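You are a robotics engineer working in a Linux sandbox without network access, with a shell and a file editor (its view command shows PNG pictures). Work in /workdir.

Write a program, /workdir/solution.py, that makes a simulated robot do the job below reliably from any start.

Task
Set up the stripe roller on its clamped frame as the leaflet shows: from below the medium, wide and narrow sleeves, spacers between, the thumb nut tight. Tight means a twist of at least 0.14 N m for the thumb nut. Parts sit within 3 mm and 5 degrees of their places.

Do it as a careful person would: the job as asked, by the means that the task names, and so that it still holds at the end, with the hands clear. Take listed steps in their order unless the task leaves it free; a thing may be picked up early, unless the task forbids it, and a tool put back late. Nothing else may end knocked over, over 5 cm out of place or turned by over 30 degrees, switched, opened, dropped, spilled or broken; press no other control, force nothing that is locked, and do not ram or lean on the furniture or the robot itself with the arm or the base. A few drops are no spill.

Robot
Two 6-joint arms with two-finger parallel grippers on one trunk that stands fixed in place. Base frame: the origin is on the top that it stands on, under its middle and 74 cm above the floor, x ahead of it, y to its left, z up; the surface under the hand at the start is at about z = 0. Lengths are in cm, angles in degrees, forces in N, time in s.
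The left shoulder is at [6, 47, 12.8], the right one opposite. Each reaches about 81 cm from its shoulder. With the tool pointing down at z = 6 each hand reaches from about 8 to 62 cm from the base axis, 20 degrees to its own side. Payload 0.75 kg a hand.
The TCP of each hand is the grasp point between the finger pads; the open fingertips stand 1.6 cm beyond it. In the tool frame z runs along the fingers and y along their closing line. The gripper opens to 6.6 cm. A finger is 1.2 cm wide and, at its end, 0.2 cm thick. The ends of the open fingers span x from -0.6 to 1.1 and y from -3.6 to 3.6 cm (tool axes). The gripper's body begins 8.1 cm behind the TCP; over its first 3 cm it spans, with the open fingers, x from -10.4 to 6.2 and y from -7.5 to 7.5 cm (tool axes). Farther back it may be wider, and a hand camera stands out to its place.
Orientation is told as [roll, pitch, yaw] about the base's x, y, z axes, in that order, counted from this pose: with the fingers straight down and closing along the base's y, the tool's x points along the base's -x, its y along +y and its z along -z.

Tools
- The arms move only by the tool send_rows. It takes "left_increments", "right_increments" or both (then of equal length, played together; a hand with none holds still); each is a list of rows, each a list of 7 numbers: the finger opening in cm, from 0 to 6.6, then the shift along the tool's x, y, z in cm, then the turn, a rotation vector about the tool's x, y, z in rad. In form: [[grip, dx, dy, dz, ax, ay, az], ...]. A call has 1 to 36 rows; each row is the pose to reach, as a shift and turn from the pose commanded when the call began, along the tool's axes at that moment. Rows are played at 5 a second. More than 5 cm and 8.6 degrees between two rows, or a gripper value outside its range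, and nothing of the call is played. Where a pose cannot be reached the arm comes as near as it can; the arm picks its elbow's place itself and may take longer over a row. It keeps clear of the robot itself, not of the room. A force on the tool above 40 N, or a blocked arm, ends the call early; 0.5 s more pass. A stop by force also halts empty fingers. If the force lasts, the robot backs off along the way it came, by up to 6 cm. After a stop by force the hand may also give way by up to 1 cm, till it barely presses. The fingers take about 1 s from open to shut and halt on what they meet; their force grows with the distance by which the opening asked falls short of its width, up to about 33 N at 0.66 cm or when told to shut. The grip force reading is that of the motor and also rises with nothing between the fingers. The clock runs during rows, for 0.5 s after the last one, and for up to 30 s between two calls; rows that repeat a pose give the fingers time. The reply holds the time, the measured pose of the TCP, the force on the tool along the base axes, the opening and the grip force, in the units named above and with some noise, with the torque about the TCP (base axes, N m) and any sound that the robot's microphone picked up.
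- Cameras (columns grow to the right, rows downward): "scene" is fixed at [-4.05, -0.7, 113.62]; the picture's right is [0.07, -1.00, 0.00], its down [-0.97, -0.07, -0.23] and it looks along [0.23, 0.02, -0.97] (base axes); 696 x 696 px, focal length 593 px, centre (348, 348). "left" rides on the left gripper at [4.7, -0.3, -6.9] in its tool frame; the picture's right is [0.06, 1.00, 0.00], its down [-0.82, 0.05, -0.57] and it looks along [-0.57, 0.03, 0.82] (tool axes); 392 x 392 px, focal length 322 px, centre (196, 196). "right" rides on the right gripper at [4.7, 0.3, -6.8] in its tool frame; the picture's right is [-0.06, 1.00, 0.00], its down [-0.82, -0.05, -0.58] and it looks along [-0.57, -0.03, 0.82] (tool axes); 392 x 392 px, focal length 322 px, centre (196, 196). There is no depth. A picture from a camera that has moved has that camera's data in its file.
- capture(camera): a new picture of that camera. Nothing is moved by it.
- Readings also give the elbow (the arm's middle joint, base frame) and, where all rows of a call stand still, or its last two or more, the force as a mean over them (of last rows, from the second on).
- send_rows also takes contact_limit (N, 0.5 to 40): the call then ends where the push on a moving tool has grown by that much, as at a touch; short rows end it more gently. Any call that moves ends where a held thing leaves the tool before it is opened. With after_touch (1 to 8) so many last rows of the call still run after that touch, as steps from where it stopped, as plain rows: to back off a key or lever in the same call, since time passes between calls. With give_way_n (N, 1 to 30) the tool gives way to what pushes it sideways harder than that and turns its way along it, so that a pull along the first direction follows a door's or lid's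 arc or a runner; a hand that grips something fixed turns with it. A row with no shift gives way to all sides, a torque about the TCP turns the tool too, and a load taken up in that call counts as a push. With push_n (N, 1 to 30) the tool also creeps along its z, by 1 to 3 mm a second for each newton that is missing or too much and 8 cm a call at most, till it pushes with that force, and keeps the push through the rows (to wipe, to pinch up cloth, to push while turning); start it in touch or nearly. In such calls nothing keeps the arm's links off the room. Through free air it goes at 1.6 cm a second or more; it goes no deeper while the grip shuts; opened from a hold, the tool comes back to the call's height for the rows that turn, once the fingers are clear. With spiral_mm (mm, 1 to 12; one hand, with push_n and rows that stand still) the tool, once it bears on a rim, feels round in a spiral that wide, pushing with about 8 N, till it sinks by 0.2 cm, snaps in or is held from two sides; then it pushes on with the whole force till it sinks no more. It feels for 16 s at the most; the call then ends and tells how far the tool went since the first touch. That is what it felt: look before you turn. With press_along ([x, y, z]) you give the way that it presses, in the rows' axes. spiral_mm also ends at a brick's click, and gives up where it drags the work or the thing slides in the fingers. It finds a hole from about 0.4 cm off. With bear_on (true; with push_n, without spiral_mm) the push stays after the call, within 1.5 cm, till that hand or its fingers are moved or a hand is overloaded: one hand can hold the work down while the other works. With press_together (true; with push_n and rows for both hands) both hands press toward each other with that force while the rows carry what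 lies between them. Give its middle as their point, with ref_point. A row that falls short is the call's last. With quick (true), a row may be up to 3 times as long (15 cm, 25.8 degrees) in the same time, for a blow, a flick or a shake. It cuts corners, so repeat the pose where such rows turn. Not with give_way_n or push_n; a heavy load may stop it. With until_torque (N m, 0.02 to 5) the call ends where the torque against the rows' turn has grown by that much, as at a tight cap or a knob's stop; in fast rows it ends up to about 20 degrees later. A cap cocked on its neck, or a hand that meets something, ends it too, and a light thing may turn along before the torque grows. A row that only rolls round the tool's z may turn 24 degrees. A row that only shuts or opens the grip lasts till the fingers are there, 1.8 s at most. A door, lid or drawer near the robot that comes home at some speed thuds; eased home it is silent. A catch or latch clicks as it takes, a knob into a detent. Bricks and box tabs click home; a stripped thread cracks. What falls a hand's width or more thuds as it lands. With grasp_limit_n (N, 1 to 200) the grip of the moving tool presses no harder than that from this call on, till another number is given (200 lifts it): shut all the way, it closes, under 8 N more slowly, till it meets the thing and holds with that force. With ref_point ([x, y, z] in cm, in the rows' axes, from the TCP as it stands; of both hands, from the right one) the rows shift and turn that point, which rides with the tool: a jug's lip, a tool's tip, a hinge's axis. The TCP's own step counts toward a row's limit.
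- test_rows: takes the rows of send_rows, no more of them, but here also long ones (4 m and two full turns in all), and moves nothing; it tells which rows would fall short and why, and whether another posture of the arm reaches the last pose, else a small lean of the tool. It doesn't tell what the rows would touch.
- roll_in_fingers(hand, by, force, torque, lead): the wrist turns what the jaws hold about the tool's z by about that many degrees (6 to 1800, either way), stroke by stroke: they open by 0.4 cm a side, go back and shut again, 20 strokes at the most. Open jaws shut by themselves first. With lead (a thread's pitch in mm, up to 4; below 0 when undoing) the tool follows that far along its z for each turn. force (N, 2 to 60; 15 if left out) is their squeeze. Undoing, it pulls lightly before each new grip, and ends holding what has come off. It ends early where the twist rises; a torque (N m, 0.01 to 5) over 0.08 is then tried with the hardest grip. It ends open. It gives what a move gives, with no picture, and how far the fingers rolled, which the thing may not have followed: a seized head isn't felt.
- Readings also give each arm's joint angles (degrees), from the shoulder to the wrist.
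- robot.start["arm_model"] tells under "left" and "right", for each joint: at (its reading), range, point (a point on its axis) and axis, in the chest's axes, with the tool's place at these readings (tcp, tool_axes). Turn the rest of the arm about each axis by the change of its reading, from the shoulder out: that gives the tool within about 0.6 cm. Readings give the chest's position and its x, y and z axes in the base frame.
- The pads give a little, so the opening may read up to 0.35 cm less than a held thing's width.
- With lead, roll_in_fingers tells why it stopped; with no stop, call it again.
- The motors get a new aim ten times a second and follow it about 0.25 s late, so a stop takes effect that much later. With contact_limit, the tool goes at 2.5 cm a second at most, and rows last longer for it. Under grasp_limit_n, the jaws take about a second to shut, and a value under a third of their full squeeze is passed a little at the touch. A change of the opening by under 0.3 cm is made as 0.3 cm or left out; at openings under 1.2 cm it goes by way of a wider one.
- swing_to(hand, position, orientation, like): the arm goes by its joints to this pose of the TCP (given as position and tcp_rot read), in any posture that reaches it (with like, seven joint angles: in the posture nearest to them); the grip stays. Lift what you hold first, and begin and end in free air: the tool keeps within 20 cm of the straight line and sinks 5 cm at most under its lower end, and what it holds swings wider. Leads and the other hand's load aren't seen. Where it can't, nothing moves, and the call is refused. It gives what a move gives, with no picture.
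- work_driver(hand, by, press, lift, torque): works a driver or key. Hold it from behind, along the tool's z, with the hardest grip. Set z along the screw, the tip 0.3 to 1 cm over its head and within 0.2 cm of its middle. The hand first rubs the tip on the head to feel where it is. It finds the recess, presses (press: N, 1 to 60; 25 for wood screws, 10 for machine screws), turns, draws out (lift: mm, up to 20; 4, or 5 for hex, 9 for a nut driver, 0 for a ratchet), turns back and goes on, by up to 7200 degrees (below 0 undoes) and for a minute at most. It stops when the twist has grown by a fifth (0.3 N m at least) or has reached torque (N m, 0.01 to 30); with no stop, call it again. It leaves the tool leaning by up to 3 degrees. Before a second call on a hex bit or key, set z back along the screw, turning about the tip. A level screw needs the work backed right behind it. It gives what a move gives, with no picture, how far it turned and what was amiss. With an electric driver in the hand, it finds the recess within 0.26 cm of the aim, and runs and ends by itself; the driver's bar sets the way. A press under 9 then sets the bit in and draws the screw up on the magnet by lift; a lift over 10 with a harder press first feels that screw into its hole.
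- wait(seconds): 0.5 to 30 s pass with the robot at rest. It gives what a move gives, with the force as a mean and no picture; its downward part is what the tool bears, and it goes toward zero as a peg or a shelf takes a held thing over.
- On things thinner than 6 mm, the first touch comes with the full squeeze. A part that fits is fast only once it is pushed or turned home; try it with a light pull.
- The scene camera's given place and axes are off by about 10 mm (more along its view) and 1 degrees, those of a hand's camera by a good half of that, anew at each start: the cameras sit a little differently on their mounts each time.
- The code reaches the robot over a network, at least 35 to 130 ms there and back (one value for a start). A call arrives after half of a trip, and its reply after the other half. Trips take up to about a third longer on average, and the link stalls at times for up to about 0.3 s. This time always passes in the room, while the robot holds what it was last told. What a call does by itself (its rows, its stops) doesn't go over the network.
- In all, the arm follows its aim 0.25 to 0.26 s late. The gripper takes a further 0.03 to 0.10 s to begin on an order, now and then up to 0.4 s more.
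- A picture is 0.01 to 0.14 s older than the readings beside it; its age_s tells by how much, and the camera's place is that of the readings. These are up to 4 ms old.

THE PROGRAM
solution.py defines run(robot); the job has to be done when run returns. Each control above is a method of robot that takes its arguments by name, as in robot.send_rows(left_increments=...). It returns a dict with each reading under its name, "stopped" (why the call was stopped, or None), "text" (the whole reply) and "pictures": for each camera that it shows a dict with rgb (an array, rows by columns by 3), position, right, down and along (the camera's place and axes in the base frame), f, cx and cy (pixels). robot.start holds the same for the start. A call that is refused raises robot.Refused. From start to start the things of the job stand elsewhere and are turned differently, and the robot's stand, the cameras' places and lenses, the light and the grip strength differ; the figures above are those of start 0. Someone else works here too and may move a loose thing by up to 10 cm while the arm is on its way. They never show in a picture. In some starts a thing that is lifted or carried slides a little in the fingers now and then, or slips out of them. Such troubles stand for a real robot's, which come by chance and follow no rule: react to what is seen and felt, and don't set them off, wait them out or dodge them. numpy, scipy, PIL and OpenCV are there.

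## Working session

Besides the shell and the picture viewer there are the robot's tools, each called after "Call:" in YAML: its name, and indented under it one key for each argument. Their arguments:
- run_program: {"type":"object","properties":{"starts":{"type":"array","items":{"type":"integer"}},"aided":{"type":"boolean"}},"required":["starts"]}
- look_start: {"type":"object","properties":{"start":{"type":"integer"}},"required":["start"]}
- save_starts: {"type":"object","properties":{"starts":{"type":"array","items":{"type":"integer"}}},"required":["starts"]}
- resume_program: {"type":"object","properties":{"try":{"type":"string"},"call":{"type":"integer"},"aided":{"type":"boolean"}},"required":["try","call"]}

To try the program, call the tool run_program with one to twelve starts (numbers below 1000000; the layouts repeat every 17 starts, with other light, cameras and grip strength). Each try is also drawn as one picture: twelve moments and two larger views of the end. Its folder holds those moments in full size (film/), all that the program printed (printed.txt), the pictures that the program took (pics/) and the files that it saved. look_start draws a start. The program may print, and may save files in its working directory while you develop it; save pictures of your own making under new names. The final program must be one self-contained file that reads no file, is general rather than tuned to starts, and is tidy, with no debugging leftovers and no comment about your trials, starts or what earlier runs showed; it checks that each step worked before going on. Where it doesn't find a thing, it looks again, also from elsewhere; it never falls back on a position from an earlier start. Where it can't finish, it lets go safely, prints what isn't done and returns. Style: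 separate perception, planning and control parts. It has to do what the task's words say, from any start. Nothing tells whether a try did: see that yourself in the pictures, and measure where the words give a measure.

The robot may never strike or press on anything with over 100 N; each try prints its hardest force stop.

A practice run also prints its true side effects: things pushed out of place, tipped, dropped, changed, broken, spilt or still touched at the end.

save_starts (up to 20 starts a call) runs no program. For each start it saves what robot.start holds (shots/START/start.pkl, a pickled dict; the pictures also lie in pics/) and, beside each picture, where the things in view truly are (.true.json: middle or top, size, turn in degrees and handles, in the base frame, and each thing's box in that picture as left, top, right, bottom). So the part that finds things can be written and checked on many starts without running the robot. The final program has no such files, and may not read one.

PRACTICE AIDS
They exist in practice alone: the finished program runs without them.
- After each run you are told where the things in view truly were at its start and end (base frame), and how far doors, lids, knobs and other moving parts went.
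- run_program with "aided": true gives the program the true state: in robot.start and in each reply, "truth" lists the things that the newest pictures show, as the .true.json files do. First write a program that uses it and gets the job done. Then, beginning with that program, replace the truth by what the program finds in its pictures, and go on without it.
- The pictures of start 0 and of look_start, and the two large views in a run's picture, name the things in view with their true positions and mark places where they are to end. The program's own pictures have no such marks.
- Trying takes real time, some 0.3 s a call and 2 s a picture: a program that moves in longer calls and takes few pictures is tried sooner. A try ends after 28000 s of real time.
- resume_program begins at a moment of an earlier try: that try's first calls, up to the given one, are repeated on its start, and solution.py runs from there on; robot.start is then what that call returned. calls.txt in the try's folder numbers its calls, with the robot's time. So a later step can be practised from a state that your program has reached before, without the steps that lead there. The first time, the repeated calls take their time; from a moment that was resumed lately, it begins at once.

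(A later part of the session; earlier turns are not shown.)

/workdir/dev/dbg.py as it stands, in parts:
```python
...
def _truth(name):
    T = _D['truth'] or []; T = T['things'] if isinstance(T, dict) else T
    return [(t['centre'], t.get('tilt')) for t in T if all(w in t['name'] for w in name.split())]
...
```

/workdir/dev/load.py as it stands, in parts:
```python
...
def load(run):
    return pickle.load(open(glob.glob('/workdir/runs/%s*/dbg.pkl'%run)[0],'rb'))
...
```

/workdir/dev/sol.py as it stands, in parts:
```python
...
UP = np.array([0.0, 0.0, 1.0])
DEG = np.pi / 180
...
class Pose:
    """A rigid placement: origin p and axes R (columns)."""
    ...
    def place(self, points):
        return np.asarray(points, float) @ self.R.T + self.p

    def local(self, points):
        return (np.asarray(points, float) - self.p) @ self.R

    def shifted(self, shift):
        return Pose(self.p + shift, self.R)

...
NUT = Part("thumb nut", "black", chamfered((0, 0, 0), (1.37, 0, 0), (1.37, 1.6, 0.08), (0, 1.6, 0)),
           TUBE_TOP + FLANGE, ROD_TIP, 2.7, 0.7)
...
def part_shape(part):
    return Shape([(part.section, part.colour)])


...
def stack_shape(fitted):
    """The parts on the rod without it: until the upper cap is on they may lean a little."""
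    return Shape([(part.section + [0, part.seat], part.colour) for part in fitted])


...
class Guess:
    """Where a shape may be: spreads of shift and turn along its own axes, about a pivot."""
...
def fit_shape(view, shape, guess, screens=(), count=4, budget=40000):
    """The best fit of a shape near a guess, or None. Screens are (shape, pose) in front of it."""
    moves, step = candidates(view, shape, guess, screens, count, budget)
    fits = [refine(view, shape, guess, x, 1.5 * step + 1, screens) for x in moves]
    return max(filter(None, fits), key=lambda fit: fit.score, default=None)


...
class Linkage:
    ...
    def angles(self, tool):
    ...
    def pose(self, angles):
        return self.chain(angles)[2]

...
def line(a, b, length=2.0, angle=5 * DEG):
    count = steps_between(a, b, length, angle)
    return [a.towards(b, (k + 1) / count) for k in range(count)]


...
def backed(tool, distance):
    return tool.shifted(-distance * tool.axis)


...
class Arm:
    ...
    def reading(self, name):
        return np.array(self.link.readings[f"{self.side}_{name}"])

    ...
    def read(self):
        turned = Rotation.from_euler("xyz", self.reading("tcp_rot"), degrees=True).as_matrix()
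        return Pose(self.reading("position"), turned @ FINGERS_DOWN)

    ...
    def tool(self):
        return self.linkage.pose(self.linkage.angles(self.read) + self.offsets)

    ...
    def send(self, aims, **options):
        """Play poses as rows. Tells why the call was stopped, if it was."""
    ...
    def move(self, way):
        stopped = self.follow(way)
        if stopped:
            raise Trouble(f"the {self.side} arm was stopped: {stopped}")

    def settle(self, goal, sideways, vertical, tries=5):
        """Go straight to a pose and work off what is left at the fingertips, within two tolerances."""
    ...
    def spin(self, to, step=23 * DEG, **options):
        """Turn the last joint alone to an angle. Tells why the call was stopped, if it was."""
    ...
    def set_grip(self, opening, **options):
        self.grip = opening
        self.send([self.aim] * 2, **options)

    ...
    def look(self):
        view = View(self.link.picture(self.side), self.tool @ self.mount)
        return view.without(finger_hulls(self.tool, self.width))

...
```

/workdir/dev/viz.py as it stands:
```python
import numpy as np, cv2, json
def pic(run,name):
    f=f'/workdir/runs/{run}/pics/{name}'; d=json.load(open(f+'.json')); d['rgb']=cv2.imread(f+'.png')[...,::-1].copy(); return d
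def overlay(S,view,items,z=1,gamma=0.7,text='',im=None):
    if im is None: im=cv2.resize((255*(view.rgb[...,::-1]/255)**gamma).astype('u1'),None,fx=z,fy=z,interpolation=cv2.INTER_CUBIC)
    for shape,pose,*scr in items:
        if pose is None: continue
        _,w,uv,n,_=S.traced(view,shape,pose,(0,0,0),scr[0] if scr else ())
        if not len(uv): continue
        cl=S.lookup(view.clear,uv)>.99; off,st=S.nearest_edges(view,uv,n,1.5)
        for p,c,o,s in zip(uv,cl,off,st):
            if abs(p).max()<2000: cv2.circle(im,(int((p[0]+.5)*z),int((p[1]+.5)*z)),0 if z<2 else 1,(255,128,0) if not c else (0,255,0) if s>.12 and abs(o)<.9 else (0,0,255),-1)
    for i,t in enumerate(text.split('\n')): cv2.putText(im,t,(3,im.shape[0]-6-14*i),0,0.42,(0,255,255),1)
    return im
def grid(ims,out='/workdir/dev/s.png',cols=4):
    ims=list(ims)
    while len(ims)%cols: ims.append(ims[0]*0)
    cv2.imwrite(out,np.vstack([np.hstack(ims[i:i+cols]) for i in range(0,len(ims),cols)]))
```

```bash
cd /workdir/dev; cat src/50_planning*
```

```text
# ======================================================================== planning: arm and room

class Trouble(Exception):
    """A step did not work out; the job may try it again."""


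def gap_to_walls(points):
    return min((points[..., :2] - ROOM[0]).min(), (ROOM[1] - points[..., :2]).min())


class Linkage:
    """One arm's links. Its angles are swing, lift, elbow bend, forearm roll, wrist pitch and spin."""

    def __init__(self, model, chest):
        points = np.array([*model["point"], model["tcp"]]) + chest
        self.shoulder = points[1]
        self.upper, self.fore, self.hand = np.linalg.norm(np.diff(points[[1, 3, 5, 7]], axis=0), axis=1)
        self.inward = -np.sign(self.shoulder[1])

    def bearing(self, point):
        return np.arctan2(point[1] - self.shoulder[1], point[0] - self.shoulder[0])

    def wrist(self, tool):
        """Swing, level distance and rise from the shoulder to the wrist."""
        x, y, rise = tool.p - self.hand * tool.axis - self.shoulder
        return np.array([np.arctan2(y, x), np.hypot(x, y), rise])

    def with_wrist(self, swing, away, rise, axes):
        return Pose(self.shoulder + away * heading(swing) + rise * UP + self.hand * axes[:, 2], axes)

    def angles(self, tool):
        swing, away, rise = self.wrist(tool)
        a, b = self.upper, self.fore
        bend = np.arccos(np.clip((away ** 2 + rise ** 2 - a * a - b * b) / (2 * a * b), -1, 1))
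        lift = np.arctan2(rise, away) + np.arctan2(b * np.sin(bend), a + b * np.cos(bend))
        w = (about_z(swing) @ about_y(np.pi / 2 - lift + bend)).T @ tool.R
        return np.array([swing, lift, bend, np.arctan2(w[1, 2], w[0, 2]),
                         np.arccos(np.clip(w[2, 2], -1, 1)), np.arctan2(w[2, 1], -w[2, 0])])

    def chain(self, angles):
        """Each joint's axis and a point on it, and the tool's pose."""
        swing, lift, bend, roll, pitch, spin = angles
        upper = about_z(swing) @ about_y(np.pi / 2 - lift)
        fore = upper @ about_y(bend) @ about_z(roll)
        tool = fore @ about_y(pitch) @ about_z(spin)
        elbow = self.shoulder + self.upper * upper[:, 2]
        wrist = elbow + self.fore * fore[:, 2]
        return (np.array([UP, -upper[:, 1], upper[:, 1], fore[:, 2], fore[:, 1], tool[:, 2]]),
                np.array([self.shoulder, self.shoulder, elbow, wrist, wrist, wrist]),
                Pose(wrist + self.hand * tool[:, 2], tool))

    def pose(self, angles):
        return self.chain(angles)[2]

    def ease(self, tool):
        """How far a pose is from the arm's limits, in about cm; below zero it is out of reach."""
        swing, away, rise = self.wrist(tool)
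        _, lift, _, roll, pitch, spin = self.angles(tool) / DEG
        elbow_corner = self.shoulder + self.upper * np.cos((lift + 11.3) * DEG) * heading(swing)
        swing *= self.inward / DEG
        degrees = min(swing + 50, 140 - swing, lift - 11, 130 - lift, 150 - abs(roll),
                      pitch - 18, 121 - pitch, 150 - abs(spin))
        return min(self.upper + self.fore - 0.15 - np.hypot(away, rise), away - 12, degrees / 4,
                   gap_to_walls(elbow_corner) - 3)


def lattice(corners, step):
    """Points over a parallelogram, its sides included."""
    a, b = corners[1] - corners[0], corners[3] - corners[0]
    u, v = (np.linspace(0, 1, int(np.linalg.norm(side) / step) + 2) for side in (a, b))
    return (corners[0] + u[:, None, None] * a + v[:, None] * b).reshape(-1, 3)


def balls(points, radius=0.0):
    return np.column_stack([points, np.full(len(points), radius)])


def box_balls(pose, box, step):
    corners = box_corners(*box)
    faces = ([1, 3, 7, 5], [0, 1, 3, 2], [4, 5, 7, 6], [0, 1, 5, 4], [2, 3, 7, 6], [0, 2, 6, 4])
    return balls(pose.place(np.unique(np.vstack([lattice(corners[f], step) for f in faces]).round(2), axis=0)))


def cylinder_balls(pose, radius, low, high):
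    return balls(np.vstack([cylinder_hull(pose, radius, h, h)[:12]
                            for h in np.linspace(low, high, int(high - low) + 2)]))


def rod_balls(start, end, radius):
    return balls(np.linspace(start, end, int(2 * np.linalg.norm(end - start) / max(radius, 1)) + 2), radius)


def arm_balls(linkage, tool, width):
    _, (shoulder, _, elbow, wrist, *_), _ = linkage.chain(linkage.angles(tool))
    return np.vstack([box_balls(tool, box, 2.5) for box in (*HAND_BOXES, *finger_boxes(width))]
                     + [rod_balls(shoulder, elbow, 6), rod_balls(elbow, wrist, LINK_RADIUS)])


@lru_cache(maxsize=None)
def finger_boxes(width):
    cuts = (0, 0.8, 1.8, 3, 4.5, 6.5, 9.7)
    pieces = [np.vstack([finger_slice(side, width, back) for back in backs])
              for side in (-1, 1) for backs in zip(cuts, cuts[1:])]
    return np.array([[np.maximum(piece.min(0), -3.0 - 9 * UP - [0, 9, 0]), piece.max(0)] for piece in pieces])


def gap_to_boxes(points, radii, boxes):
    if not len(points):
        return np.inf
    out = np.maximum(boxes[:, 0] - points[:, None], points[:, None] - boxes[:, 1])
    return (np.linalg.norm(np.maximum(out, 0), axis=2) + np.minimum(out.max(2), 0) - radii[:, None]).min()


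def gap_to_segment(things, start, end):
    rest, along = things[:, :3] - start, unit(end - start)
    rest -= np.clip(rest @ along, 0, np.linalg.norm(end - start))[:, None] * along
    return (np.linalg.norm(rest, axis=1) - things[:, 3]).min()


@dataclass
class Room:
    """What is known to stand on the table."""
    frame: Pose = None
    leaflet: Pose = None
    loose: dict = field(default_factory=dict)     # part: pose
    fitted: list = field(default_factory=list)

    def shift(self, by):
        self.frame, self.leaflet = (pose and pose.shifted(by) for pose in (self.frame, self.leaflet))
        self.loose = {part: pose.shifted(by * [1, 1, 0]) for part, pose in self.loose.items()}

    def hulls(self):
        """Corners of the things that hide or mimic loose parts in a picture."""
        hulls = [self.leaflet.place(leaflet_page())] if self.leaflet else []
        if self.frame:
            hulls += [self.frame.place(box_corners(*box)) for box in (BOARD, POST, HANDLE)]
            hulls += [part_hull(part, self.frame.shifted(part.seat * UP)) for part in self.fitted]
        return hulls

    def obstacles(self):
        """Balls (x, y, z, radius) over the surfaces of all things, by thing."""
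        things = {part: cylinder_balls(pose, part.radius, 0, part.height) for part, pose in self.loose.items()}
        things["trunk"] = np.vstack([rod_balls(0 * UP, 70 * UP, 3.0), cylinder_balls(Pose(), *TRUNK_FOOT)])
        if self.leaflet:
            page = leaflet_page()
            back = page + [[LEAFLET_DEPTH, 0, 0], [LEAFLET_DEPTH, 0, 0], [0, 0, 0], [0, 0, 0]]
            things["leaflet"] = balls(self.leaflet.place(np.vstack([lattice(page, 2), lattice(back, 3)])), 1.0)
        if self.frame:
            things["frame"] = np.vstack([box_balls(self.frame, box, 1.2) for box in (BOARD, POST, HANDLE, *WIRES)])
            things["roller"] = np.vstack(
                [rod_balls(self.frame.place(2 * UP), self.frame.place((ROD_TIP - ROD_RADIUS) * UP), ROD_RADIUS)]
                + [cylinder_balls(self.frame, part.radius, part.seat, part.seat + part.height) for part in self.fitted])
        return things


class Space:
    """How much room one arm has. The fingers and what they hold may touch the thing named `beside`."""

    def __init__(self, linkage, obstacles, width=OPEN, load=None, beside=None):
        foot = Pose(linkage.shoulder * [1, 1, 0])
        obstacles = dict(obstacles, foot=np.vstack([cylinder_balls(foot, *size) for size in ARM_FOOT]))
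        self.linkage = linkage
        self.balls = np.vstack(list(obstacles.values()))
        self.is_beside = np.concatenate([np.full(len(b), name == beside) for name, b in obstacles.items()])
        self.is_foot = np.concatenate([np.full(len(b), name == "foot") for name, b in obstacles.items()])
        self.fingers = finger_boxes(round(width, 1))
        self.load = load
        self.body = np.array(HAND_BOXES)
        self.corners = np.vstack([box_corners(*box) for box in HAND_BOXES])

    def gap(self, tool):
        """Least gap to anything; that of the hand's body counts less, as its place is less sure."""
        points, radii = tool.local(self.balls[:, :3]), self.balls[:, 3]
        near = np.linalg.norm(points + 9 * UP, axis=1) < 19 + radii
        apart = near & ~self.is_beside
        corners = tool.place(self.corners)
        gaps = [gap_to_boxes(points[near], radii[near], self.body) - 0.4,
                gap_to_boxes(points[apart], radii[apart], self.fingers),
                corners[:, 2].min() - 0.4, gap_to_walls(corners)]
        if self.load:
            part, grip = self.load
            box = np.array([[[-part.radius, -part.radius, 0], [part.radius, part.radius, part.height]]])
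            gaps.append(gap_to_boxes(grip.local(points[apart]), radii[apart], box))
        _, (_, _, elbow, wrist, *_), _ = self.linkage.chain(self.linkage.angles(tool))
        return min(*gaps, gap_to_segment(self.balls[~self.is_foot], elbow, wrist) - LINK_RADIUS)

    def merit(self, tools):
        """How good some poses are, by their room and reach; None if one will not do."""
        ease = min(self.linkage.ease(tool) for tool in tools)
        gap = min(self.gap(tool) for tool in tools) if ease > 0 else -1
        if gap < 0:
            return None
        return -1.5 * max(0, 1.5 - gap) ** 2 - 0.1 * max(0, 3 - gap) - 0.08 * max(0, 3 - ease) ** 2


# ======================================================================== planning: ways and poses

def steps_between(a, b, length, angle):
    return max(1, int(np.ceil(max(np.linalg.norm(b.p - a.p) / length,
                                  np.linalg.norm(turn_vector(b.R @ a.R.T)) / angle))))


def line(a, b, length=2.0, angle=5 * DEG):
    count = steps_between(a, b, length, angle)
    return [a.towards(b, (k + 1) / count) for k in range(count)]


def arc(linkage, a, b):
    """Poses from a to b that swing round the shoulder."""
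    start, end = linkage.wrist(a), linkage.wrist(b)
    first, last = Pose(start, about_z(-start[0]) @ a.R), Pose(end, about_z(-end[0]) @ b.R)

    def at(share):
        own = first.towards(last, share)
        return linkage.with_wrist(*own.p, about_z(own.p[0]) @ own.R)

    count = sum(steps_between(at(s), at(s + 0.25), 2.8, 6 * DEG) for s in np.arange(4) / 4)
    return [at((k + 1) / count) for k in range(count)]


def route(space, start, goal):
    """The best way from start to goal: straight, or up, round the shoulder and down."""
    linkage = space.linkage

    def raised(tool, level, pull):
        swing, away, rise = linkage.wrist(tool)
        higher = rise + max(0, level - tool.p[2])
        most = np.sqrt(max((linkage.upper + linkage.fore - 1.5) ** 2 - higher ** 2, 0))
        away = min(away, most) if higher > rise else away
        return [linkage.with_wrist(swing, r, higher, tool.R) for r in (away, max(away - pull, min(away, 20)))]

    def ways():
        yield line(start, goal)
        for pull, level in product((0, 10, 22), (0, 18, 24, 30, 36)):
            (a, b), (d, c) = raised(start, level, pull), raised(goal, level, pull)
            yield line(start, a) + line(a, b) + arc(linkage, b, c) + line(c, d) + line(d, goal)

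    ends = min(space.gap(start), space.gap(goal))
    least_ease = min(0, linkage.ease(start), linkage.ease(goal)) - 0.1
    best, lowest = None, np.inf
    for way in ways():
        cost = 0.15 * len(way)
        for tool in way:
            if cost >= lowest:
                break
            gap = space.gap(tool)
            blocked = gap < min(ends, 0.3) - 0.3 or linkage.ease(tool) < least_ease
            cost += np.inf if blocked else max(0, 3 - gap) ** 2 + 20 * max(0, 1 - gap) ** 2
        if cost < lowest:
            best, lowest = way, cost
    if best is None:
        raise Trouble("there is no free way for the arm")
    return best


def parked(linkage):
    return linkage.with_wrist(0, 28, 32, tool_axes(0, 20 * DEG))


def grasp(part, place, azimuth, tilt):
    """The tool's pose that pinches an upright part. The nut is taken on the wrist's axis."""
    axes = tool_axes(azimuth, tilt)
    tip = FINGERTIP * UP if part is NUT and tilt < 10 * DEG else FINGERTIP
    return Pose(place + part.grip_height * UP - axes @ tip, axes)


def backed(tool, distance):
    return tool.shifted(-distance * tool.axis)


def aimed(mount, point, azimuth, tilt, distance):
    """The tool's pose that has its camera look at a point from a distance."""
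    axes = tool_axes(azimuth, tilt)
    return Pose(point - axes @ mount.place(distance * UP), axes)


def best_of(options, judge):
    """The (merit, choice) of the best among (bonus, option) pairs, or None.

    The judge gives an option's (merit, choice), where merit is 0 at best, or None if it will not do.
    """
    best = None
    for bonus, option in sorted(options, key=lambda pair: -pair[0]):
        if best and best[0] >= bonus - 0.03:
            break
        verdict = judge(option)
        if verdict and verdict[0] is not None and (not best or verdict[0] + bonus > best[0]):
            best = verdict[0] + bonus, verdict[1]
    return best


def azimuths(linkage, point, most):
    """Directions for the hand at a point, with a bonus for those in line with the arm."""
    return [(-0.35 * aside ** 2, linkage.bearing(point) + aside) for aside in np.arange(-most, most + 1, 10) * DEG]


STANDOFF = 10.0


def plan_pick(linkage, obstacles, part, place, tilt):
    """Merit and azimuth of the best way to take an upright part from the table, or to put it there."""
    space = Space(linkage, obstacles, part.opening, beside=part)

    def judge(azimuth):
        tool = grasp(part, place, azimuth, tilt)
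        tools = [backed(tool, d) for d in (0, 2, 5, STANDOFF)] + [tool.shifted(h * UP) for h in (3, 8)]
        return space.merit(tools), azimuth

    return best_of(azimuths(linkage, place, 120), judge)


def lowest_release(space, seat, tool_at):
    """The lowest height over its seat down to which the hand can follow a part along the rod."""
    for height in np.arange(seat, ROD_TIP, 0.5)[::-1]:
        tool = tool_at(height)
        if space.linkage.ease(tool) < 0 or min(space.gap(tool), space.gap(backed(tool, 3))) < 0.6:
            return height + 0.5
    return seat


def plan_fitting(linkage, obstacles, part, frame, tilt):
    """Merit and azimuth of the best way to put a part on the rod."""
    space = Space(linkage, obstacles, part.release, beside="roller")

    def judge(azimuth):
        def tool_at(height):
            return grasp(part, frame.place(height * UP), azimuth, tilt)

        merit = space.merit([tool_at(ROD_TIP + (0.5 if part is NUT else 1.5)), tool_at(part.entry)])
        if merit is None:
            return None
        fall = lowest_release(space, part.seat, tool_at) - part.seat
        return (merit - 0.2 * fall, azimuth) if fall <= max(0, part.entry - part.seat - 4) else None

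    return best_of(azimuths(linkage, frame.p, 60), judge)


def plan_watch(linkage, mount, obstacles, point, other_azimuth=None):
    """A pose from which a hand's camera sees a point from the side, if asked across another view."""
    space = Space(linkage, obstacles)
    screens = np.vstack([thing for name, thing in obstacles.items() if name not in ("roller", "other")])
    screens = screens[np.linalg.norm((screens[:, :3] - point)[:, :2], axis=1) > 4]

    def judge(tool):
        merit = space.merit([tool])
        sight = gap_to_segment(screens, point, tool.place(mount.p))
        return None if merit is None else (merit - 0.3 * np.clip(3 - sight, 0, 3) ** 2, tool)

    options = [(bonus - 0.08 * distance - 3 * (tilt - 42 * DEG) ** 2
                + (0 if other_azimuth is None else 1.5 * abs(np.sin(azimuth - other_azimuth))),
                aimed(mount, point, azimuth, tilt, distance))
               for (bonus, azimuth), tilt, distance
               in product(azimuths(linkage, point, 50), np.array([20, 32, 42, 50]) * DEG, (18, 21, 25))]
    best = best_of(options, judge)
    if not best:
        raise Trouble("there is no place to watch the rod from")
    return best[1]


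@dataclass
class Plan:
    """Which hand takes a part and how it stands at both ends; the second is the rod, or a place on the table."""
    side: str
    tilt: float
    pick_azimuth: float
    put_azimuth: float
    place: np.ndarray = None


def leans(sides, part):
    """Hands and tilts, with a bonus for the handiest. The nut is turned by the wrist, which has to be near upright."""
    if part is NUT:
        return [(-0.5 * tilt, (side, tilt * DEG)) for side in sides for tilt in (0, 2, 4, 6)]
    return [(-0.0015 * (tilt - 28) ** 2, (side, tilt * DEG)) for side in sides for tilt in (12, 20, 28, 35, 42)]


def best_fitting(linkages, room, part):
    """Merit and (side, tilt) of the best way to put a part on the rod, wherever it comes from."""
    others = {name: thing for name, thing in room.obstacles().items() if name is not part}

    def judge(option):
        put = plan_fitting(linkages[option[0]], others, part, room.frame, option[1])
        return put and (put[0], option)

    return best_of(leans(linkages, part), judge)


def plan_part(linkages, room, part):
    """The plan that takes a part straight to the rod, or None if there is no good one."""
    obstacles = room.obstacles()
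    others = {name: thing for name, thing in obstacles.items() if name is not part}

    def judge(option):
        side, tilt = option
        pick = plan_pick(linkages[side], obstacles, part, room.loose[part].p, tilt)
        put = pick and plan_fitting(linkages[side], others, part, room.frame, tilt)
        return put and (pick[0] + put[0], Plan(side, tilt, pick[1], put[1]))

    best, ideal = best_of(leans(linkages, part), judge), part is NUT and best_fitting(linkages, room, part)
    return best[1] if best and not (ideal and best[0] < ideal[0] - 1.5) else None


def plan_relay(linkages, room, part):
    """The plan that sets a part down where it can be taken to the rod from."""
    obstacles = room.obstacles()
    others = {name: thing for name, thing in obstacles.items() if name is not part}
    fitting = best_fitting(linkages, room, part)
    if not fitting:
        raise Trouble(f"no hand can put the {part.name} on the rod")
    taker, taker_tilt = fitting[1]
    things = np.vstack([thing for thing in others.values()])
    spots = [np.array([x, y, 0.0]) for x, y in product(range(10, 46, 4), range(-28, 29, 4))]
    spots = [(0.2 * min(10, np.linalg.norm((things[:, :3] - spot)[:, :2], axis=1).min()) - 0.02 * abs(spot[1]), spot)
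             for spot in spots]

    def judge(option):
        side, tilt = option
        pick = plan_pick(linkages[side], obstacles, part, room.loose[part].p, tilt)

        def judge_spot(spot):
            take = plan_pick(linkages[taker], others, part, spot, taker_tilt)
            put = take and plan_pick(linkages[side], others, part, spot, tilt)
            return put and (take[0] + put[0], Plan(side, tilt, pick[1], put[1], spot))

        best = pick and best_of(spots, judge_spot)
        return best and (pick[0] + best[0] - 2, best[1])

    best = best_of(leans(linkages, None), judge)
    if not best:
        raise Trouble(f"no hand can take the {part.name} from where it is")
    return best[1]
```

```bash
cd /workdir/dev; cat dbg.py build.py resume.py fs.py; ls
```

```text
# ---------------------------------------------------------------- development hooks
import sys as _sys, time as _time, pickle as _pickle, os as _os, traceback as _tb
_sys.path.insert(0, '/workdir/dev')
import viz as _viz
np.set_printoptions(precision=2, suppress=True, linewidth=200)
class _S: traced = staticmethod(traced); lookup = staticmethod(lookup); nearest_edges = staticmethod(nearest_edges)
_D = dict(n=0, pic=0, truth=None, moves=[], ims={}, t0=_time.time(), fits=[], calls=0, raw={})
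_os.makedirs('fit', exist_ok=True)
def _wrap(owner, name):
    def deco(f):
        old = owner[name] if isinstance(owner, dict) else getattr(owner, name)
        new = lambda *a, **k: f(old, *a, **k)
        owner.__setitem__(name, new) if isinstance(owner, dict) else setattr(owner, name, new)
    return deco
@_wrap(Link, 'picture')
def _(old, self, camera):
    rep = self.robot.capture(camera=camera); _D['calls'] += 1; _D['pic'] = _D['calls']; _D['cam'] = camera; _D['truth'] = rep.get('truth')
    q = rep['pictures'][camera]; _D['raw']['%03d_%s' % (_D['pic'], camera)] = dict(q, rgb=cv2.imencode('.png', np.asarray(q['rgb']))[1])
    return q
@_wrap(Link, 'call')
def _(old, self, name, **k):
    r = old(self, name, **k); _D['calls'] += 1
    if r['stopped'] or name != 'send_rows' or 'push_n' in k or 'short' in r['text']: print('   [%d] %s stopped=%s | %s' % (_D['calls'], name, r['stopped'], r['text'].split('time_s')[0][:600].replace('\n', ' ')))
    return r
@_wrap(globals(), 'fit_shape')
def _(old, view, shape, guess, screens=(), **k):
    t = _time.time(); f = old(view, shape, guess, screens, **k)
    if view.rgb.shape[0] > 500 or k.get('budget', 9999) < 2000: return f
    who = _sys._getframe(2).f_code.co_name; key = '%03d_%s' % (_D['pic'], _D.get('cam'))
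    txt = '%s %s' % (who, 'None' if not f else 's%.2f c%.2f v%.2f' % (f.support, f.colour, f.seen))
    print('     fit', key, txt, '' if not f else 'd %s tilt %s' % (f.pivot - guess.pose.place(guess.pivot), f.pose.axis[:2] / DEG), '%.1fs' % (_time.time() - t))
    n = _D['ims'].get(key, (None, 0)); im = _viz.overlay(_S, view, [(shape, f.pose if f else guess.pose, screens)], text='\n' * n[1] + key + ' ' + txt, im=n[0])
    _D['ims'] = {key: (im, n[1] + 1)}; cv2.imwrite('fit/%s.jpg' % key, im)
    _D['fits'].append(dict(key=key, f=view.f, who=who, cam=(view.pose.p, view.pose.R), clear=np.packbits(view.clear > .5), shape=shape.__dict__, screens=[(s.__dict__, p.p, p.R) for s, p in screens],
                           guess=(guess.pose.p, guess.pose.R, guess.shift, guess.tilt, guess.spin, guess.pivot), fit=f and (f.pose.p, f.pose.R, f.support, f.colour)))
    return f
@_wrap(Arm, 'follow')
def _(old, self, way, **k):
    L = self.linkage; rec = dict(side=self.side, n=len(way), prev=L.angles(way[-2]) - self.offsets if len(way) > 1 else L.angles(self.read), q0=L.angles(self.read), a0=L.angles(self.aim), t0=self.trail, goal=L.angles(way[-1]) - self.offsets, load=bool(self.load))
    r = old(self, way, **k); rec.update(q1=L.angles(self.read), a1=L.angles(self.aim), t1=self.trail, stopped=r, call=_D['calls']); _D['moves'].append(rec)
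    print('     mv[%d] %s n%d %s err %s %s lead %s F %s w %.2f' % (_D['calls'], self.side[0], len(way), _sys._getframe(3).f_code.co_name, self.tool.place(FINGERTIP) - way[-1].place(FINGERTIP), np.round(turn_vector(self.tool.R @ way[-1].R.T) / DEG, 1), self.aim.p - self.read.p, self.reading('force'), self.width))
    return r
@_wrap(Arm, 'learn')
def _(old, self, fit, height, *a):
    r = old(self, fit, height, *a); print('     learn', self.side, self.offsets / DEG, 'left tilt', r.axis[:2] / DEG, 'pos', r.p); return r
@_wrap(Arm, 'find_mount')
def _(old, self):
    m = self.mount; r = old(self); print('   mount', self.side, r, self.mount.p - m.p, turn_vector(self.mount.R @ m.R.T) / DEG); return r
@_wrap(Arm, 'set_grip')
def _(old, self, opening, **k):
    old(self, opening, **k); print('   grip[%d]' % _D['calls'], self.side, opening, '->', self.width, self.reading('finger_force'))
@_wrap(globals(), 'fused')
def _(old, offsets):
    r = old(offsets); sc = np.array([1, 1, 1, 1 / DEG, 1 / DEG])
    print('   OFFSET', r[0][:5] * sc, '%.2f' % r[1], '<-', *[o[:5] * sc for o, _ in offsets])
    return r
def _truth(name):
    T = _D['truth'] or []; T = T['things'] if isinstance(T, dict) else T
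    return [(t['centre'], t.get('tilt')) for t in T if all(w in t['name'] for w in name.split())]
@_wrap(Job, 'measure')
def _(old, self, arm, height, *a):
    r = old(self, arm, height, *a); print('   measured at', round(height, 2), 'truth', _truth(arm.load[0].name), 'grip', arm.load[1].place(arm.load[0].grip_height * UP), arm.load[1].axis / DEG); return r
for _n in [n for n in ('survey', 'pick', 'put_on', 'get_ready', 'put_down', 'screw_on', 'recover', 'search') if hasattr(Job, n)]:
    def _mk(n):
        @_wrap(Job, n)
        def _(old, self, *a, **k):
            print('== %s call %d sim %.0f real %.0f' % (n, _D['calls'], self.link.readings['time_s'], _time.time() - _D['t0']))
            r = old(self, *a, **k)
            if n == 'survey': print('   room', self.room.frame and self.room.frame.p, {p.name.split()[0]: q.p[:2].round(1).tolist() for p, q in self.room.loose.items()})
            return r
    _mk(_n)
class _P(_pickle.Pickler):
    def persistent_id(self, o):
        if isinstance(o, Part): return ('part', o.name)
        if isinstance(o, Link): return ('link', 0)
        if isinstance(o, type) and o.__name__ in globals() and globals()[o.__name__] is o and o.__module__ == Job.__module__: return ('cls', o.__name__)
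def _U(f, link):
    class U(_pickle.Unpickler):
        def persistent_load(self, k): return link if k[0] == 'link' else globals()[k[1]] if k[0] == 'cls' else [p for p in LEAFLET_ORDER if p.name == k[1]][0]
    return U(f).load()
def _save(job):
    _os.makedirs('state', exist_ok=True)
    _P(open('state/%03d.pkl' % _D['calls'], 'wb')).dump(job.__dict__)
for _n in [n for n in ('survey', 'put_on', 'screw_on') if hasattr(Job, n)]:
    @_wrap(Job, _n)
    def _(old, self, *a, **k):
        _save(self); return old(self, *a, **k)
@_wrap(globals(), 'run')
def _(old, robot):
    if robot.start['time_s'] < 0.5: return old(robot)
    g = {}; exec(open('/workdir/dev/resume.py').read(), globals(), g)
    job = object.__new__(Job); job.__dict__.update(_U(open(g['STATE'], 'rb'), Link(robot))); _D['calls'] = int(g['STATE'][-7:-4])
    g['go'](job)
@_wrap(globals(), 'run')
def _(old, robot):
    try: old(robot)
    except Exception: print('CRASH', _tb.format_exc())
    finally:
        _pickle.dump(dict(moves=_D['moves'], fits=_D['fits'], raw=_D['raw']), open('dbg.pkl', 'wb')); print('END calls', _D['calls'], 'real %.0f' % (_time.time() - _D['t0']))
import glob,sys
src=''.join(open(f).read() for f in sorted(glob.glob('/workdir/dev/src/*.py'))).rstrip()+'\n'
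open('/workdir/dev/sol.py','w').write(src)
if len(sys.argv)>1:
    extra=''.join(open('/workdir/dev/'+f).read() for f in sys.argv[1:] if f!='final')
    open('/workdir/solution.py','w').write(src+extra)
STATE='/workdir/runs/013_start0/state/419.pkl'
def restore(job,run,call):
    M=_pickle.load(open(run+'/dbg.pkl','rb'))['moves']
    for side,arm in job.arms.items():
        m=[m for m in M if m['side']==side and m['call']<=call]
        if m: arm.aim=arm.linkage.pose(m[-1]['a1']); arm.trail=m[-1]['t1']
def go(job, restore=restore):
    restore(job,'/workdir/runs/013_start0',440)
    arm=job.arms['right']; w=job.arms['left']
    w.move(line(w.tool,backed(w.tool,6)))
    arm.grip=0.0; print(arm.aim.p-arm.read.p)
    arm.set_grip(6.0)
    arm.move(line(arm.tool,arm.tool.shifted(0.6*UP),0.3))
    for a in (0,-80,-165,-80,0,80,165,80,0):
        arm.spin(a*DEG)
        v=arm.look()
        f=fit_shape(v,part_shape(NUT),Guess(Pose(arm.tool.place([0,0,2.4])),0.5,2*DEG))
        g=fit_shape(v,stack_shape(job.room.fitted),Guess(f.pose.shifted(-18.7*UP),0.3,2*DEG,pivot=18*UP),[(part_shape(NUT),f.pose)])
        print('spin',a,'nut in tool',arm.tool.local(f.pose.p),'stack',arm.tool.local(g.pose.place(18.7*UP)),'axis',arm.tool.R.T@g.pose.axis/DEG,'world',f.pose.p,'read',arm.read.p,arm.read.axis[:2]/DEG,arm.reading('force'),arm.reading('ft_torque'))
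import sys,glob,os,cv2,numpy as np
if os.path.exists('/workdir/dev/s.png'): os.remove('/workdir/dev/s.png')
run=glob.glob('/workdir/runs/%s*'%sys.argv[1])[0]; ims=[]
have={int(os.path.basename(f).split('_')[0]):f for f in glob.glob(run+'/fit/*.jpg')}
for n in sys.argv[2:]:
    n=int(n); k=sorted(have)[n] if n<0 else min(have,key=lambda h:abs(h-n))
    ims.append(cv2.resize(cv2.imread(have[k]),(392,392),interpolation=cv2.INTER_AREA))
cols=min(len(ims),4 if len(ims)!=6 else 3)
while len(ims)%cols: ims.append(ims[0]*0)
cv2.imwrite('/workdir/dev/s.png',np.vstack([np.hstack(ims[i:i+cols]) for i in range(0,len(ims),cols)]))
__pycache__
base0.py
build.py
cal1.py
cal2.py
cal3.py
cal4.py
cal5.py
cams0.pkl
col.py
crop.py
dbg.py
dims.py
fit0.py
fit1.py
fs.py
leaf.png
load.py
m0.png
m1.png
mont.py
resume.py
s.png
sheet.py
sol.py
src
t1.py
t2.py
t3.py
t4.py
t5.py
t6.py
t7.py
viz.py
zoom.py
```

```bash
cd /workdir/runs; for r in 014_start0 015_start0; do echo "=== $r"; cut -c1-420 $r/printed.txt | head -90; done; ls 014_start0 014_start0/*/ | head -60
```

```text
=== 014_start0
    [([30.5, -2.0, 19.5], 91.0, 0, [18.7, 20.3])] [30.32 -0.97 20.36] 2.64 [61.6 33.4  0.  45.5  1.3 97.9  0.5] [ 5.5  5.8 -0.1] [-0.03 -0.04  0.01]
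   [422] roll_in_fingers stopped=None | 
{'stopped': None, 'time_s': 675.6, 'fingers rolled': 360.0, 'strokes': 5}
    [([30.5, -2.0, 19.4], 94.0, 0, [18.6, 20.2])] [30.12 -1.32 20.65] 6.2 [61.5 32.2  0.  47.2  1.6 97.4  0. ] [2.1 3.7 1.3] [-0.02  0.01  0.03]
   [425] roll_in_fingers stopped=None | 
{'stopped': None, 'time_s': 738.9, 'fingers rolled': 720.0, 'strokes': 5}
    [([30.5, -2.0, 19.3], 126.0, 0, [18.5, 20.1])] [30.09 -1.49 19.49] 6.32 [ 61.4  31.2   0.   51.    1.8  94.5 123.2] [-1.1 -1.1 -0.5] [-0.04 -0.01  0.  ]
   [428] roll_in_fingers stopped=None | 
{'stopped': None, 'time_s': 803.0, 'fingers rolled': 185.0, 'strokes': 4}
    [([30.5, -2.0, 19.3], 126.0, 0, [18.5, 20.1])] [30.17 -1.33 18.81] 6.6 [ 61.3  31.7   0.   51.5   2.2  93.8 175.1] [ 0.5 -0.4  0.1] [-0.03 -0.01  0.06]
   [431] roll_in_fingers stopped=the grip shut on nothing | 
{'stopped': 'the grip shut on nothing', 'time_s': 847.2, 'fingers rolled': 0.0, 'strokes': 0}
    [([30.5, -2.0, 19.3], 126.0, 0, [18.5, 20.1])] [30.47 -1.33 18.58] 5.04 [  61.2   31.3    0.    52.7    1.7   92.2 -134. ] [-1.  -3.4  0.1] [ 0.06 -0.01  0.  ]
END calls 433 real 208
=== 015_start0
     mv[420] l n4 go err [-0.48  0.    0.02] [ 0.2 -0.4 -0.4] lead [ 0.01  0.4  -0.01] F [ 0.9 -1.2  0.4] w 3.96
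   start [([30.5, -2.0, 19.5], 91.0, 0, {'foot_top_z': [18.7, 20.3]})] [30.31 -0.97 20.37] 2.64 spin 1 [ 4.4  5.9 -0.4] [-0.01 -0.15 -0.1 ]
     mv[422] r n1 go err [-0.01  0.    0.3 ] [ 0.2 -0.1  0. ] lead [-0.67 -0.55  0.14] F [ 5.6 10.9  6.1] w 2.64
   pressed [([30.5, -2.0, 19.5], 91.0, 0, {'foot_top_z': [18.7, 20.3]})] [30.3  -0.97 20.37] 2.64 spin 1 [ 5.6 10.9  6.1] [-0.12 -0.03 -0.15]
   [424] send_rows stopped=stopped in row 9 (right hand): the held thing left the tool; the commanded pose is now the measured one | 
   back [([30.5, -2.0, 19.5], 39.0, 0, {'foot_top_z': [18.7, 20.3]})] [32.13 -2.29 20.18] 0.0 spin -117 [1.8 2.8 1.1] [-0.05  0.01 -0.03]
None
   forth [([30.5, -2.0, 19.5], 78.0, 0, {'foot_top_z': [18.7, 20.3]})] [32.3  -2.51 20.2 ] 0.0 spin 165 [1.1 1.9 0.6] [-0.01  0.03  0.04]
     mv[428] r n3 go err [ 0.05  0.26 -0.13] [ 0.2 -0.1 -0. ] lead [ 0.01  0.34 -0.2 ] F [-2.6 -4.2 -1.3] w 0.00
   pulled [([30.5, -2.0, 19.5], 78.0, 0, {'foot_top_z': [18.7, 20.3]})] [32.35 -2.25 20.97] 0.0 spin 165 [-2.6 -4.2 -1.3] [0.01 0.01 0.04]
     mv[430] r n3 go err [-0.08  0.05 -0.53] [-0.6  0.4  0. ] lead [-0.13 -0.07  0.4 ] F [2.3 3.5 1.6] w 0.00
   grip[431] right 4.2 -> 4.12 0.1
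     mv[433] r n2 settle err [1.13 0.48 0.38] [ 1.8 -1.2 -0.3] lead [-2.36 -0.48 -0.08] F [22.1 30.3  4.4] w 4.32
     mv[434] r n2 settle err [1.12 0.46 0.39] [ 2.2 -1.3 -0.8] lead [0. 0. 0.] F [20.7 28.4  1.8] w 4.32
     fit 435_right go s0.60 c0.00 v0.86 d [-0.18  1.1  -0.1 ] tilt [ 3.73 -0.5 ] 0.1s
   nut in tool [ 0.58 -0.94  2.29] 0.6038461420690467
   [436] send_rows stopped=stopped in row 1 (right hand): the force on the tool passed its limit at 45 N (the readings are from after the stop); the commanded pose is now the measured one | 
   grip[436] right 0.0 -> 4.0 0.1
   stroke 0 None [([30.5, -2.0, 19.4], 148.0, 0, {'foot_top_z': [18.6, 20.2]})] [33.14 -1.62 19.96] 0.0 spin 165 [-1.  -2.4  0.5] [-0.01 -0.01  0.02]
   grip[439] right 4.2 -> 4.12 0.0
     mv[441] r n2 settle err [1.24 0.42 0.6 ] [ 2.3 -1.6 -1.4] lead [-2.05 -0.48 -0.35] F [17.3 23.2  4.2] w 4.32
     mv[442] r n2 settle err [1.26 0.39 0.61] [ 2.3 -1.7 -1.4] lead [0. 0. 0.] F [19.5 26.4  3.9] w 4.28
     fit 443_right go s0.59 c0.00 v0.83 d [-0.53  0.9  -0.14] tilt [ 3.63 -0.78] 0.1s
   nut in tool [ 0.22 -1.01  2.31] 0.5942388364230442
   [444] send_rows stopped=stopped in row 1 (right hand): the force on the tool passed its limit at 45 N (the readings are from after the stop); the commanded pose is now the measured one | 
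   grip[444] right 0.0 -> 3.68 0.2
   stroke 1 None [([30.5, -2.0, 19.4], -62.0, 0, {'foot_top_z': [18.6, 20.2]})] [33.19 -1.41 20.24] 0.0 spin 165 [0.3 1.2 0.5] [-0.04 -0.01 -0.01]
   grip[447] right 4.2 -> 4.08 0.1
   [449] send_rows stopped=stopped in row 7 (right hand): the arm was blocked (hand on something outside); the commanded pose is now the measured one | 
     mv[449] r n7 settle err [-5.63  3.29  0.95] [ 1.8 -0.7  7.9] lead [0. 0. 0.] F [0.  1.3 2.4] w 4.16
CRASH Traceback (most recent call last):
  File "solution.py", line 1833, in _
    try: old(robot)
         ~~~^^^^^^^
  File "solution.py", line 1749, in <lambda>
    new = lambda *a, **k: f(old, *a, **k)
                          ~^^^^^^^^^^^^^^
  File "solution.py", line 1830, in _
    g['go'](job)
    ~~~~~~~^^^^^
  File "<string>", line 21, in go
  File "solution.py", line 1313, in settle
    self.move(line(self.tool, aim, 1.0))
    ~~~~~~~~~^^^^^^^^^^^^^^^^^^^^^^^^^^^
  File "solution.py", line 1307, in move
    raise Trouble(f"the {self.side} arm was stopped: {stopped}")
<run_path>.Trouble: the right arm was stopped: stopped in row 7 (right hand): the arm was blocked (hand on something outside); the commanded pose is now the measured one

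END calls 449 real 28
014_start0:
calls.txt
dbg.pkl
film
film.png
fit
pics
printed.txt
solution.py

014_start0/film/:
00_506s.png
01_534s.png
02_534s.png
03_568s.png
04_599s.png
05_676s.png
06_676s.png
07_739s.png
08_803s.png
09_847s.png
10_847s.png
11_847s.png

014_start0/fit/:

014_start0/pics/:
487_left.json
487_left.png
488_right.json
488_right.png
489_left.json
489_left.png
492_right.json
492_right.png
493_left.json
493_left.png
496_right.json
496_right.png
497_left.json
497_left.png
500_right.json
500_right.png
501_left.json
501_left.png
504_right.json
504_right.png
505_left.json
505_left.png
```

```bash
cd /workdir/runs; grep -n "MARK" -A 80 013_start0/printed.txt | cut -c1-400 | head -120; python3 -c "
import json
d=json.load(open('/workdir/shots/0/pics/000_scene.true.json')) if 0 else None
"; ls /workdir/shots/0 /workdir/shots/0/pics
```

```text
/workdir/shots/0:
pics
start.pkl

/workdir/shots/0/pics:
000_left.json
000_left.png
000_left.true.json
000_right.json
000_right.png
000_right.true.json
000_scene.json
000_scene.png
000_scene.true.json
```

```bash
cd /workdir/dev; grep "^spin" ../runs/016_start0/printed.txt | cut -c1-260 | head -9; python3 - <<'E'
import json
d=json.load(open('/workdir/shots/0/pics/000_scene.true.json'))
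T=d['things'] if isinstance(d,dict) else d
for t in T:
    if any(w in t['name'] for w in ('nut','cap','frame','rod')): print(t)
E
cat > resume.py <<'E'
STATE='/workdir/runs/013_start0/state/419.pkl'
def restore(job,run,call):
    M=_pickle.load(open(run+'/dbg.pkl','rb'))['moves']
    for side,arm in job.arms.items():
        m=[m for m in M if m['side']==side and m['call']<=call]
        if m: arm.aim=arm.linkage.pose(m[-1]['a1']); arm.trail=m[-1]['t1']
def go(job, restore=restore):
    restore(job,'/workdir/runs/013_start0',440)
    arm=job.arms['right']; w=job.arms['left']
    w.move(line(w.tool,backed(w.tool,6)))
    arm.grip=0.0
    def st(tag):
        T=job.link.readings.get('truth') or []
        T=T['things'] if isinstance(T,dict) else T
        t=[(t['centre'],t.get('turn'),t.get('foot_top_z')) for t in T if 'nut' in t['name']]
        print('  ',tag,t,'read',arm.read.p,'w',arm.width,'gf',arm.reading('finger_force'),'spin %.0f'%(arm.linkage.angles(arm.read)[5]/DEG),arm.reading('force'),arm.reading('ft_torque'),'t %.0f'%job.link.readings['time_s'])
    def see():
        v=arm.look()
        f=fit_shape(v,part_shape(NUT),Guess(Pose(arm.tool.place([0,0,2.0])),0.5,2*DEG))
        g=fit_shape(v,stack_shape(job.room.fitted),Guess(f.pose.shifted(-18.5*UP),0.35,2*DEG,pivot=18*UP),[(part_shape(NUT),f.pose)])
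        n,s=arm.tool.local(f.pose.place(0.8*UP)),arm.tool.local(g.pose.place(18.07*UP))
        print('   see nut mid',n,'cap top',s,'axis',arm.tool.R.T@g.pose.axis/DEG,_truth('nut'))
        return n,s
    st('start')
    arm.aim=arm.read.shifted(0.1*UP); arm.send([arm.aim]); st('eased')
    arm.spin(165*DEG,12*DEG); st('first')
    low=arm.aim
    for h in (0.5,1.0,1.4):
        arm.send([low.shifted(h*UP)]*3); st('pull %.1f'%h)
    arm.send([low.shifted(0.3*UP)]*2); st('back')
    arm.set_grip(4.6); st('open')
    a,_=see(); arm.spin(-15*DEG); b,_=see(); c=(a+b)/2; print('axis at',c)
    def centre(n):
        m=arm.tool.R@((n-c)*[1,1,0]); m[2]=z0-arm.tool.p[2]
        arm.settle(arm.tool.shifted(m),0.08,0.15)
    z0=arm.tool.p[2]; centre(b); see()
    top=arm.tool
    for d in np.arange(1,8)*0.3:
        arm.move([top.shifted(-d*UP)])
        if arm.tool.p[2]-(top.p[2]-d)>0.45: break
    st('touch'); see(); z0=arm.tool.p[2]+0.45
    arm.settle(top.shifted((z0-top.p[2])*UP),0.1,0.15)
    for k in range(9):
        arm.spin(-165*DEG); n,_=see()
        if np.hypot(*(n-c)[:2])>0.12 or abs(arm.tool.p[2]-z0)>0.2: centre(n)
        arm.set_grip(0.0,grasp_limit_n=15); st('shut')
        s=arm.spin(165*DEG,12*DEG,until_torque=0.08); st('stroke %d'%k)
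        if s: break
        arm.set_grip(4.6)
    see()
    arm.set_grip(4.6); arm.spin(-100*DEG); n,_=see(); centre(n); arm.set_grip(0.0,grasp_limit_n=200); st('shut')
    for k in range(14):
        s=arm.spin((-100+6*(k+1))*DEG,3*DEG); st('tighten')
        if s or abs(arm.reading('ft_torque')[2])>0.45: break
    arm.set_grip(4.6); st('end'); see()
E
python3 build.py dbg.py
```

```text
spin 0 nut in tool [ 0.27 -0.19  3.01] stack [ 0.51 -0.16  2.46] axis [ -1.36   0.72 -57.28] world [29.98 -2.05 18.79] read [30.15 -1.   21.34] [0.09 3.71] [-1.2 -1.9 -1. ] [-0.03  0.02 -0.03]
spin -80 nut in tool [0.09 0.38 2.82] stack [0.3  0.4  2.26] axis [ -1.34  -1.07 -57.27] world [29.84 -1.99 18.81] read [30.21 -0.9  21.18] [0.22 3.79] [ 0.   0.2 -1.8] [ 0.02  0.04 -0.02]
spin -165 nut in tool [-0.6   0.26  2.82] stack [-0.34  0.23  2.25] axis [  1.69  -1.24 -57.26] world [29.79 -2.25 18.81] read [30.21 -0.9  21.19] [0.29 3.75] [-0.5  0.  -0.3] [-0.03  0.01  0.02]
spin -80 nut in tool [0.15 0.43 2.89] stack [0.36 0.45 2.32] axis [ -1.42  -1.16 -57.27] world [29.79 -2.05 18.79] read [30.13 -0.89 21.24] [0.12 3.8 ] [-0.9 -2.9 -1.3] [-0.02  0.02  0.03]
spin 0 nut in tool [ 0.25 -0.25  3.04] stack [ 0.52 -0.2   2.45] axis [  0.06   1.27 -57.28] world [30.02 -2.05 18.74] read [30.12 -0.99 21.32] [0.19 3.62] [-2.2 -4.7 -2.8] [0.   0.01 0.02]
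spin 80 nut in tool [-0.28 -0.66  2.78] stack [ 0.01 -0.59  2.2 ] axis [  0.52   2.13 -57.25] world [30.06 -2.25 18.83] read [30.17 -0.82 21.18] [0.28 3.89] [2.1 3.  1.4] [-0.01  0.01  0.01]
spin 165 nut in tool [-0.73  0.08  2.94] stack [-0.44  0.05  2.32] axis [  1.6   -0.56 -57.27] world [29.82 -2.37 18.74] read [30.09 -0.91 21.24] [0.17 3.64] [-0.7 -1.2 -1.1] [ 0.01 -0.02  0.02]
spin 80 nut in tool [-0.32 -0.61  2.98] stack [-0.04 -0.55  2.39] axis [  0.63   2.13 -57.25] world [30.04 -2.24 18.8 ] read [30.12 -0.84 21.34] [0.25 3.82] [-1.  -1.7 -0.7] [ 0.01 -0.02 -0.02]
spin 0 nut in tool [ 0.41 -0.31  2.98] stack [ 0.65 -0.28  2.41] axis [ -1.48   0.66 -57.27] world [29.98 -2.05 18.8 ] read [30.1  -0.83 21.34] [0.17 3.88] [0.4 0.  1. ] [-0.04 -0.03 -0.02]
{'name': 'grey end cap', 'centre': [40.5, -6.0, 1.1], 'size': [4.9, 4.9, 2.1], 'yaw': -124.0, 'tilt': 0, 'foot_top_z': [0.0, 2.1], 'box': [378, 260, 403, 284]}
{'name': 'orange end cap', 'centre': [39.2, -27.5, 1.1], 'size': [4.9, 4.9, 2.1], 'yaw': -131.0, 'tilt': 0, 'foot_top_z': [0.0, 2.1], 'box': [484, 271, 510, 296]}
{'name': 'thumb nut', 'centre': [35.5, 10.9, 0.8], 'size': [2.8, 2.8, 1.6], 'yaw': 143.0, 'tilt': 0, 'foot_top_z': [0.0, 1.6], 'box': [299, 282, 313, 297]}
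```

Call:
resume_program:
  try: "013_start0"
  call: 440
  aided: true

```text
start 0: the program ran to its end; ended at 793 s after 102 calls; force stops 0; side effects: none; picture: runs/017_start0/film.png
truly, at the start (base frame, cm): grey end cap middle [40.5, -6.0, 1.1], turned -124.0 degrees; orange end cap middle [39.2, -27.5, 1.1], turned -131.0 degrees; core tube middle [14.9, -20.5, 6.0], turned -80.0 degrees; medium roller sleeve middle [21.6, 13.5, 1.3], turned -122.0 degrees; blue spacer middle [22.4, -22.5, 1.2], turned 130.0 degrees; wide roller sleeve middle [33.5, 20.6, 2.1], turned 56.0 degrees; green spacer middle [19.4, -30.0, 0.7], turned -73.0 degrees; narrow roller sleeve middle [30.0, 32.1, 0.7], turned -69.0 degrees; thumb nut middle [35.5, 10.9, 0.8], turned 143.0 degrees; leaflet middle [51.8, 21.4, 13.3], turned -85.0 degrees; red tester pot middle [22.5, 70.0, 1.5], turned -85.0 degrees; right window middle [76.2, 55.3, 53.7], turned to 0.0 degrees (shut 0.0, open 40.0)
truly, at the end (base frame, cm): grey end cap middle [30.5, -2.0, 5.3], turned -157.0 degrees; orange end cap middle [30.5, -2.0, 17.0], turned -133.0 degrees; medium roller sleeve middle [30.5, -2.0, 6.3], turned -157.0 degrees; blue spacer middle [30.4, -2.1, 8.8], turned -175.0 degrees; wide roller sleeve middle [30.4, -2.1, 12.1], turned 66.0 degrees; green spacer middle [30.5, -2.0, 14.9], turned -104.0 degrees; narrow roller sleeve middle [30.5, -2.0, 16.3], turned -131.0 degrees; thumb nut middle [30.5, -2.0, 18.9], turned 88.0 degrees; leaflet middle [51.8, 21.4, 13.3], turned -85.0 degrees
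truly, parts that move: right window turns from 0 (shut) to 40 (open) degrees: 0 at the start, 0 to 0 on the way, 0 at the end
one, [18.1, 19.7])] read [30.13 -1.45 20.1 ] w 2.68 gf 32.7 spin -96 [2.1 6.3 0.7] [-0.16 -0.01  0.25] t 777
   tighten [([30.5, -2.0, 18.9], None, [18.1, 19.7])] read [30.09 -1.43 20.1 ] w 2.64 gf 32.6 spin -89 [2.8 7.4 0.6] [-0.15 -0.02  0.32] t 778
   tighten [([30.5, -2.0, 18.9], None, [18.1, 19.7])] read [30.06 -1.4  20.11] w 2.64 gf 33.4 spin -84 [ 2.1  4.6 -0.8] [-0.18  0.08  0.37] t 779
   tighten [([30.5, -2.0, 18.9], None, [18.1, 19.7])] read [30.12 -1.44 20.12] w 2.64 gf 32.8 spin -78 [ 1.9  3.4 -0.1] [ 0.02 -0.09  0.43] t 780
   tighten [([30.5, -2.0, 18.9], None, [18.1, 19.7])] read [30.24 -1.54 20.1 ] w 2.68 gf 32.8 spin -72 [ 1.4  2.1 -0.4] [ 0.07 -0.09  0.41] t 781
   tighten [([30.5, -2.0, 18.9], None, [18.1, 19.7])] read [30.3  -1.68 20.11] w 2.64 gf 33.6 spin -65 [ 0.9  1.4 -0.6] [-0.08 -0.04  0.3 ] t 782
   tighten [([30.5, -2.0, 18.9], None, [18.1, 19.7])] read [30.37 -1.81 20.1 ] w 2.6 gf 32.9 spin -59 [ 1.  -0.1 -0.2] [-0.02  0.02  0.22] t 783
   tighten [([30.5, -2.0, 18.9], None, [18.1, 19.7])] read [30.43 -1.98 20.07] w 2.56 gf 33.0 spin -53 [ 0.7 -1.5 -0.6] [-0.05 -0.05  0.02] t 784
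   tighten [([30.5, -2.0, 18.9], None, [18.1, 19.7])] read [30.4  -2.11 20.05] w 2.44 gf 32.9 spin -47 [-0.7 -5.  -0.1] [-0.05  0.    0.19] t 786
   tighten [([30.5, -2.0, 18.9], None, [18.1, 19.7])] read [30.39 -2.26 20.04] w 2.36 gf 32.7 spin -41 [-1.9 -8.5  0.1] [-0.06 -0.11  0.13] t 787
   tighten [([30.5, -2.0, 18.9], None, [18.1, 19.7])] read [30.3  -2.39 20.05] w 2.2 gf 32.8 spin -35 [ -5.9 -10.2   1.7] [-0.03 -0.04  0.01] t 788
   tighten [([30.5, -2.0, 18.9], None, [18.1, 19.7])] read [30.21 -2.53 20.06] w 2.04 gf 33.5 spin -29 [ -5.4 -12.2   0.8] [-0.07 -0.08  0.17] t 789
   tighten [([30.5, -2.0, 18.9], None, [18.1, 19.7])] read [30.11 -2.68 20.1 ] w 1.76 gf 32.8 spin -23 [ -7.5 -15.2   0.3] [-0.1   0.02  0.17] t 790
   tighten [([30.5, -2.0, 18.9], None, [18.1, 19.7])] read [29.96 -2.75 20.09] w 1.6 gf 32.6 spin -17 [ -9.1 -17.6   1.2] [-0.08 -0.1   0.26] t 791
   grip[520] right 4.6 -> 4.56 0.0
   end [([30.5, -2.0, 18.9], None, [18.1, 19.7])] read [30.33 -2.05 20.2 ] w 4.56 gf 0.0 spin -17 [-1.1 -1.6 -1. ] [-0.07  0.02  0.03] t 793
     fit 521_right see s0.83 c0.74 v1.00 d [-0.16  0.81 -0.48] tilt [-0.48 -1.05] 0.1s
     fit 521_right see s0.67 c0.65 v0.92 d [0.06 0.02 0.9 ] tilt [-0.66 -0.24] 0.3s
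   see nut mid [-0.77  0.3   1.72] cap top [-0.45  0.33  2.03] axis [ -2.86   0.15 -57.22] [([30.5, -2.0, 18.9], 0)]
END calls 521 real 132
```

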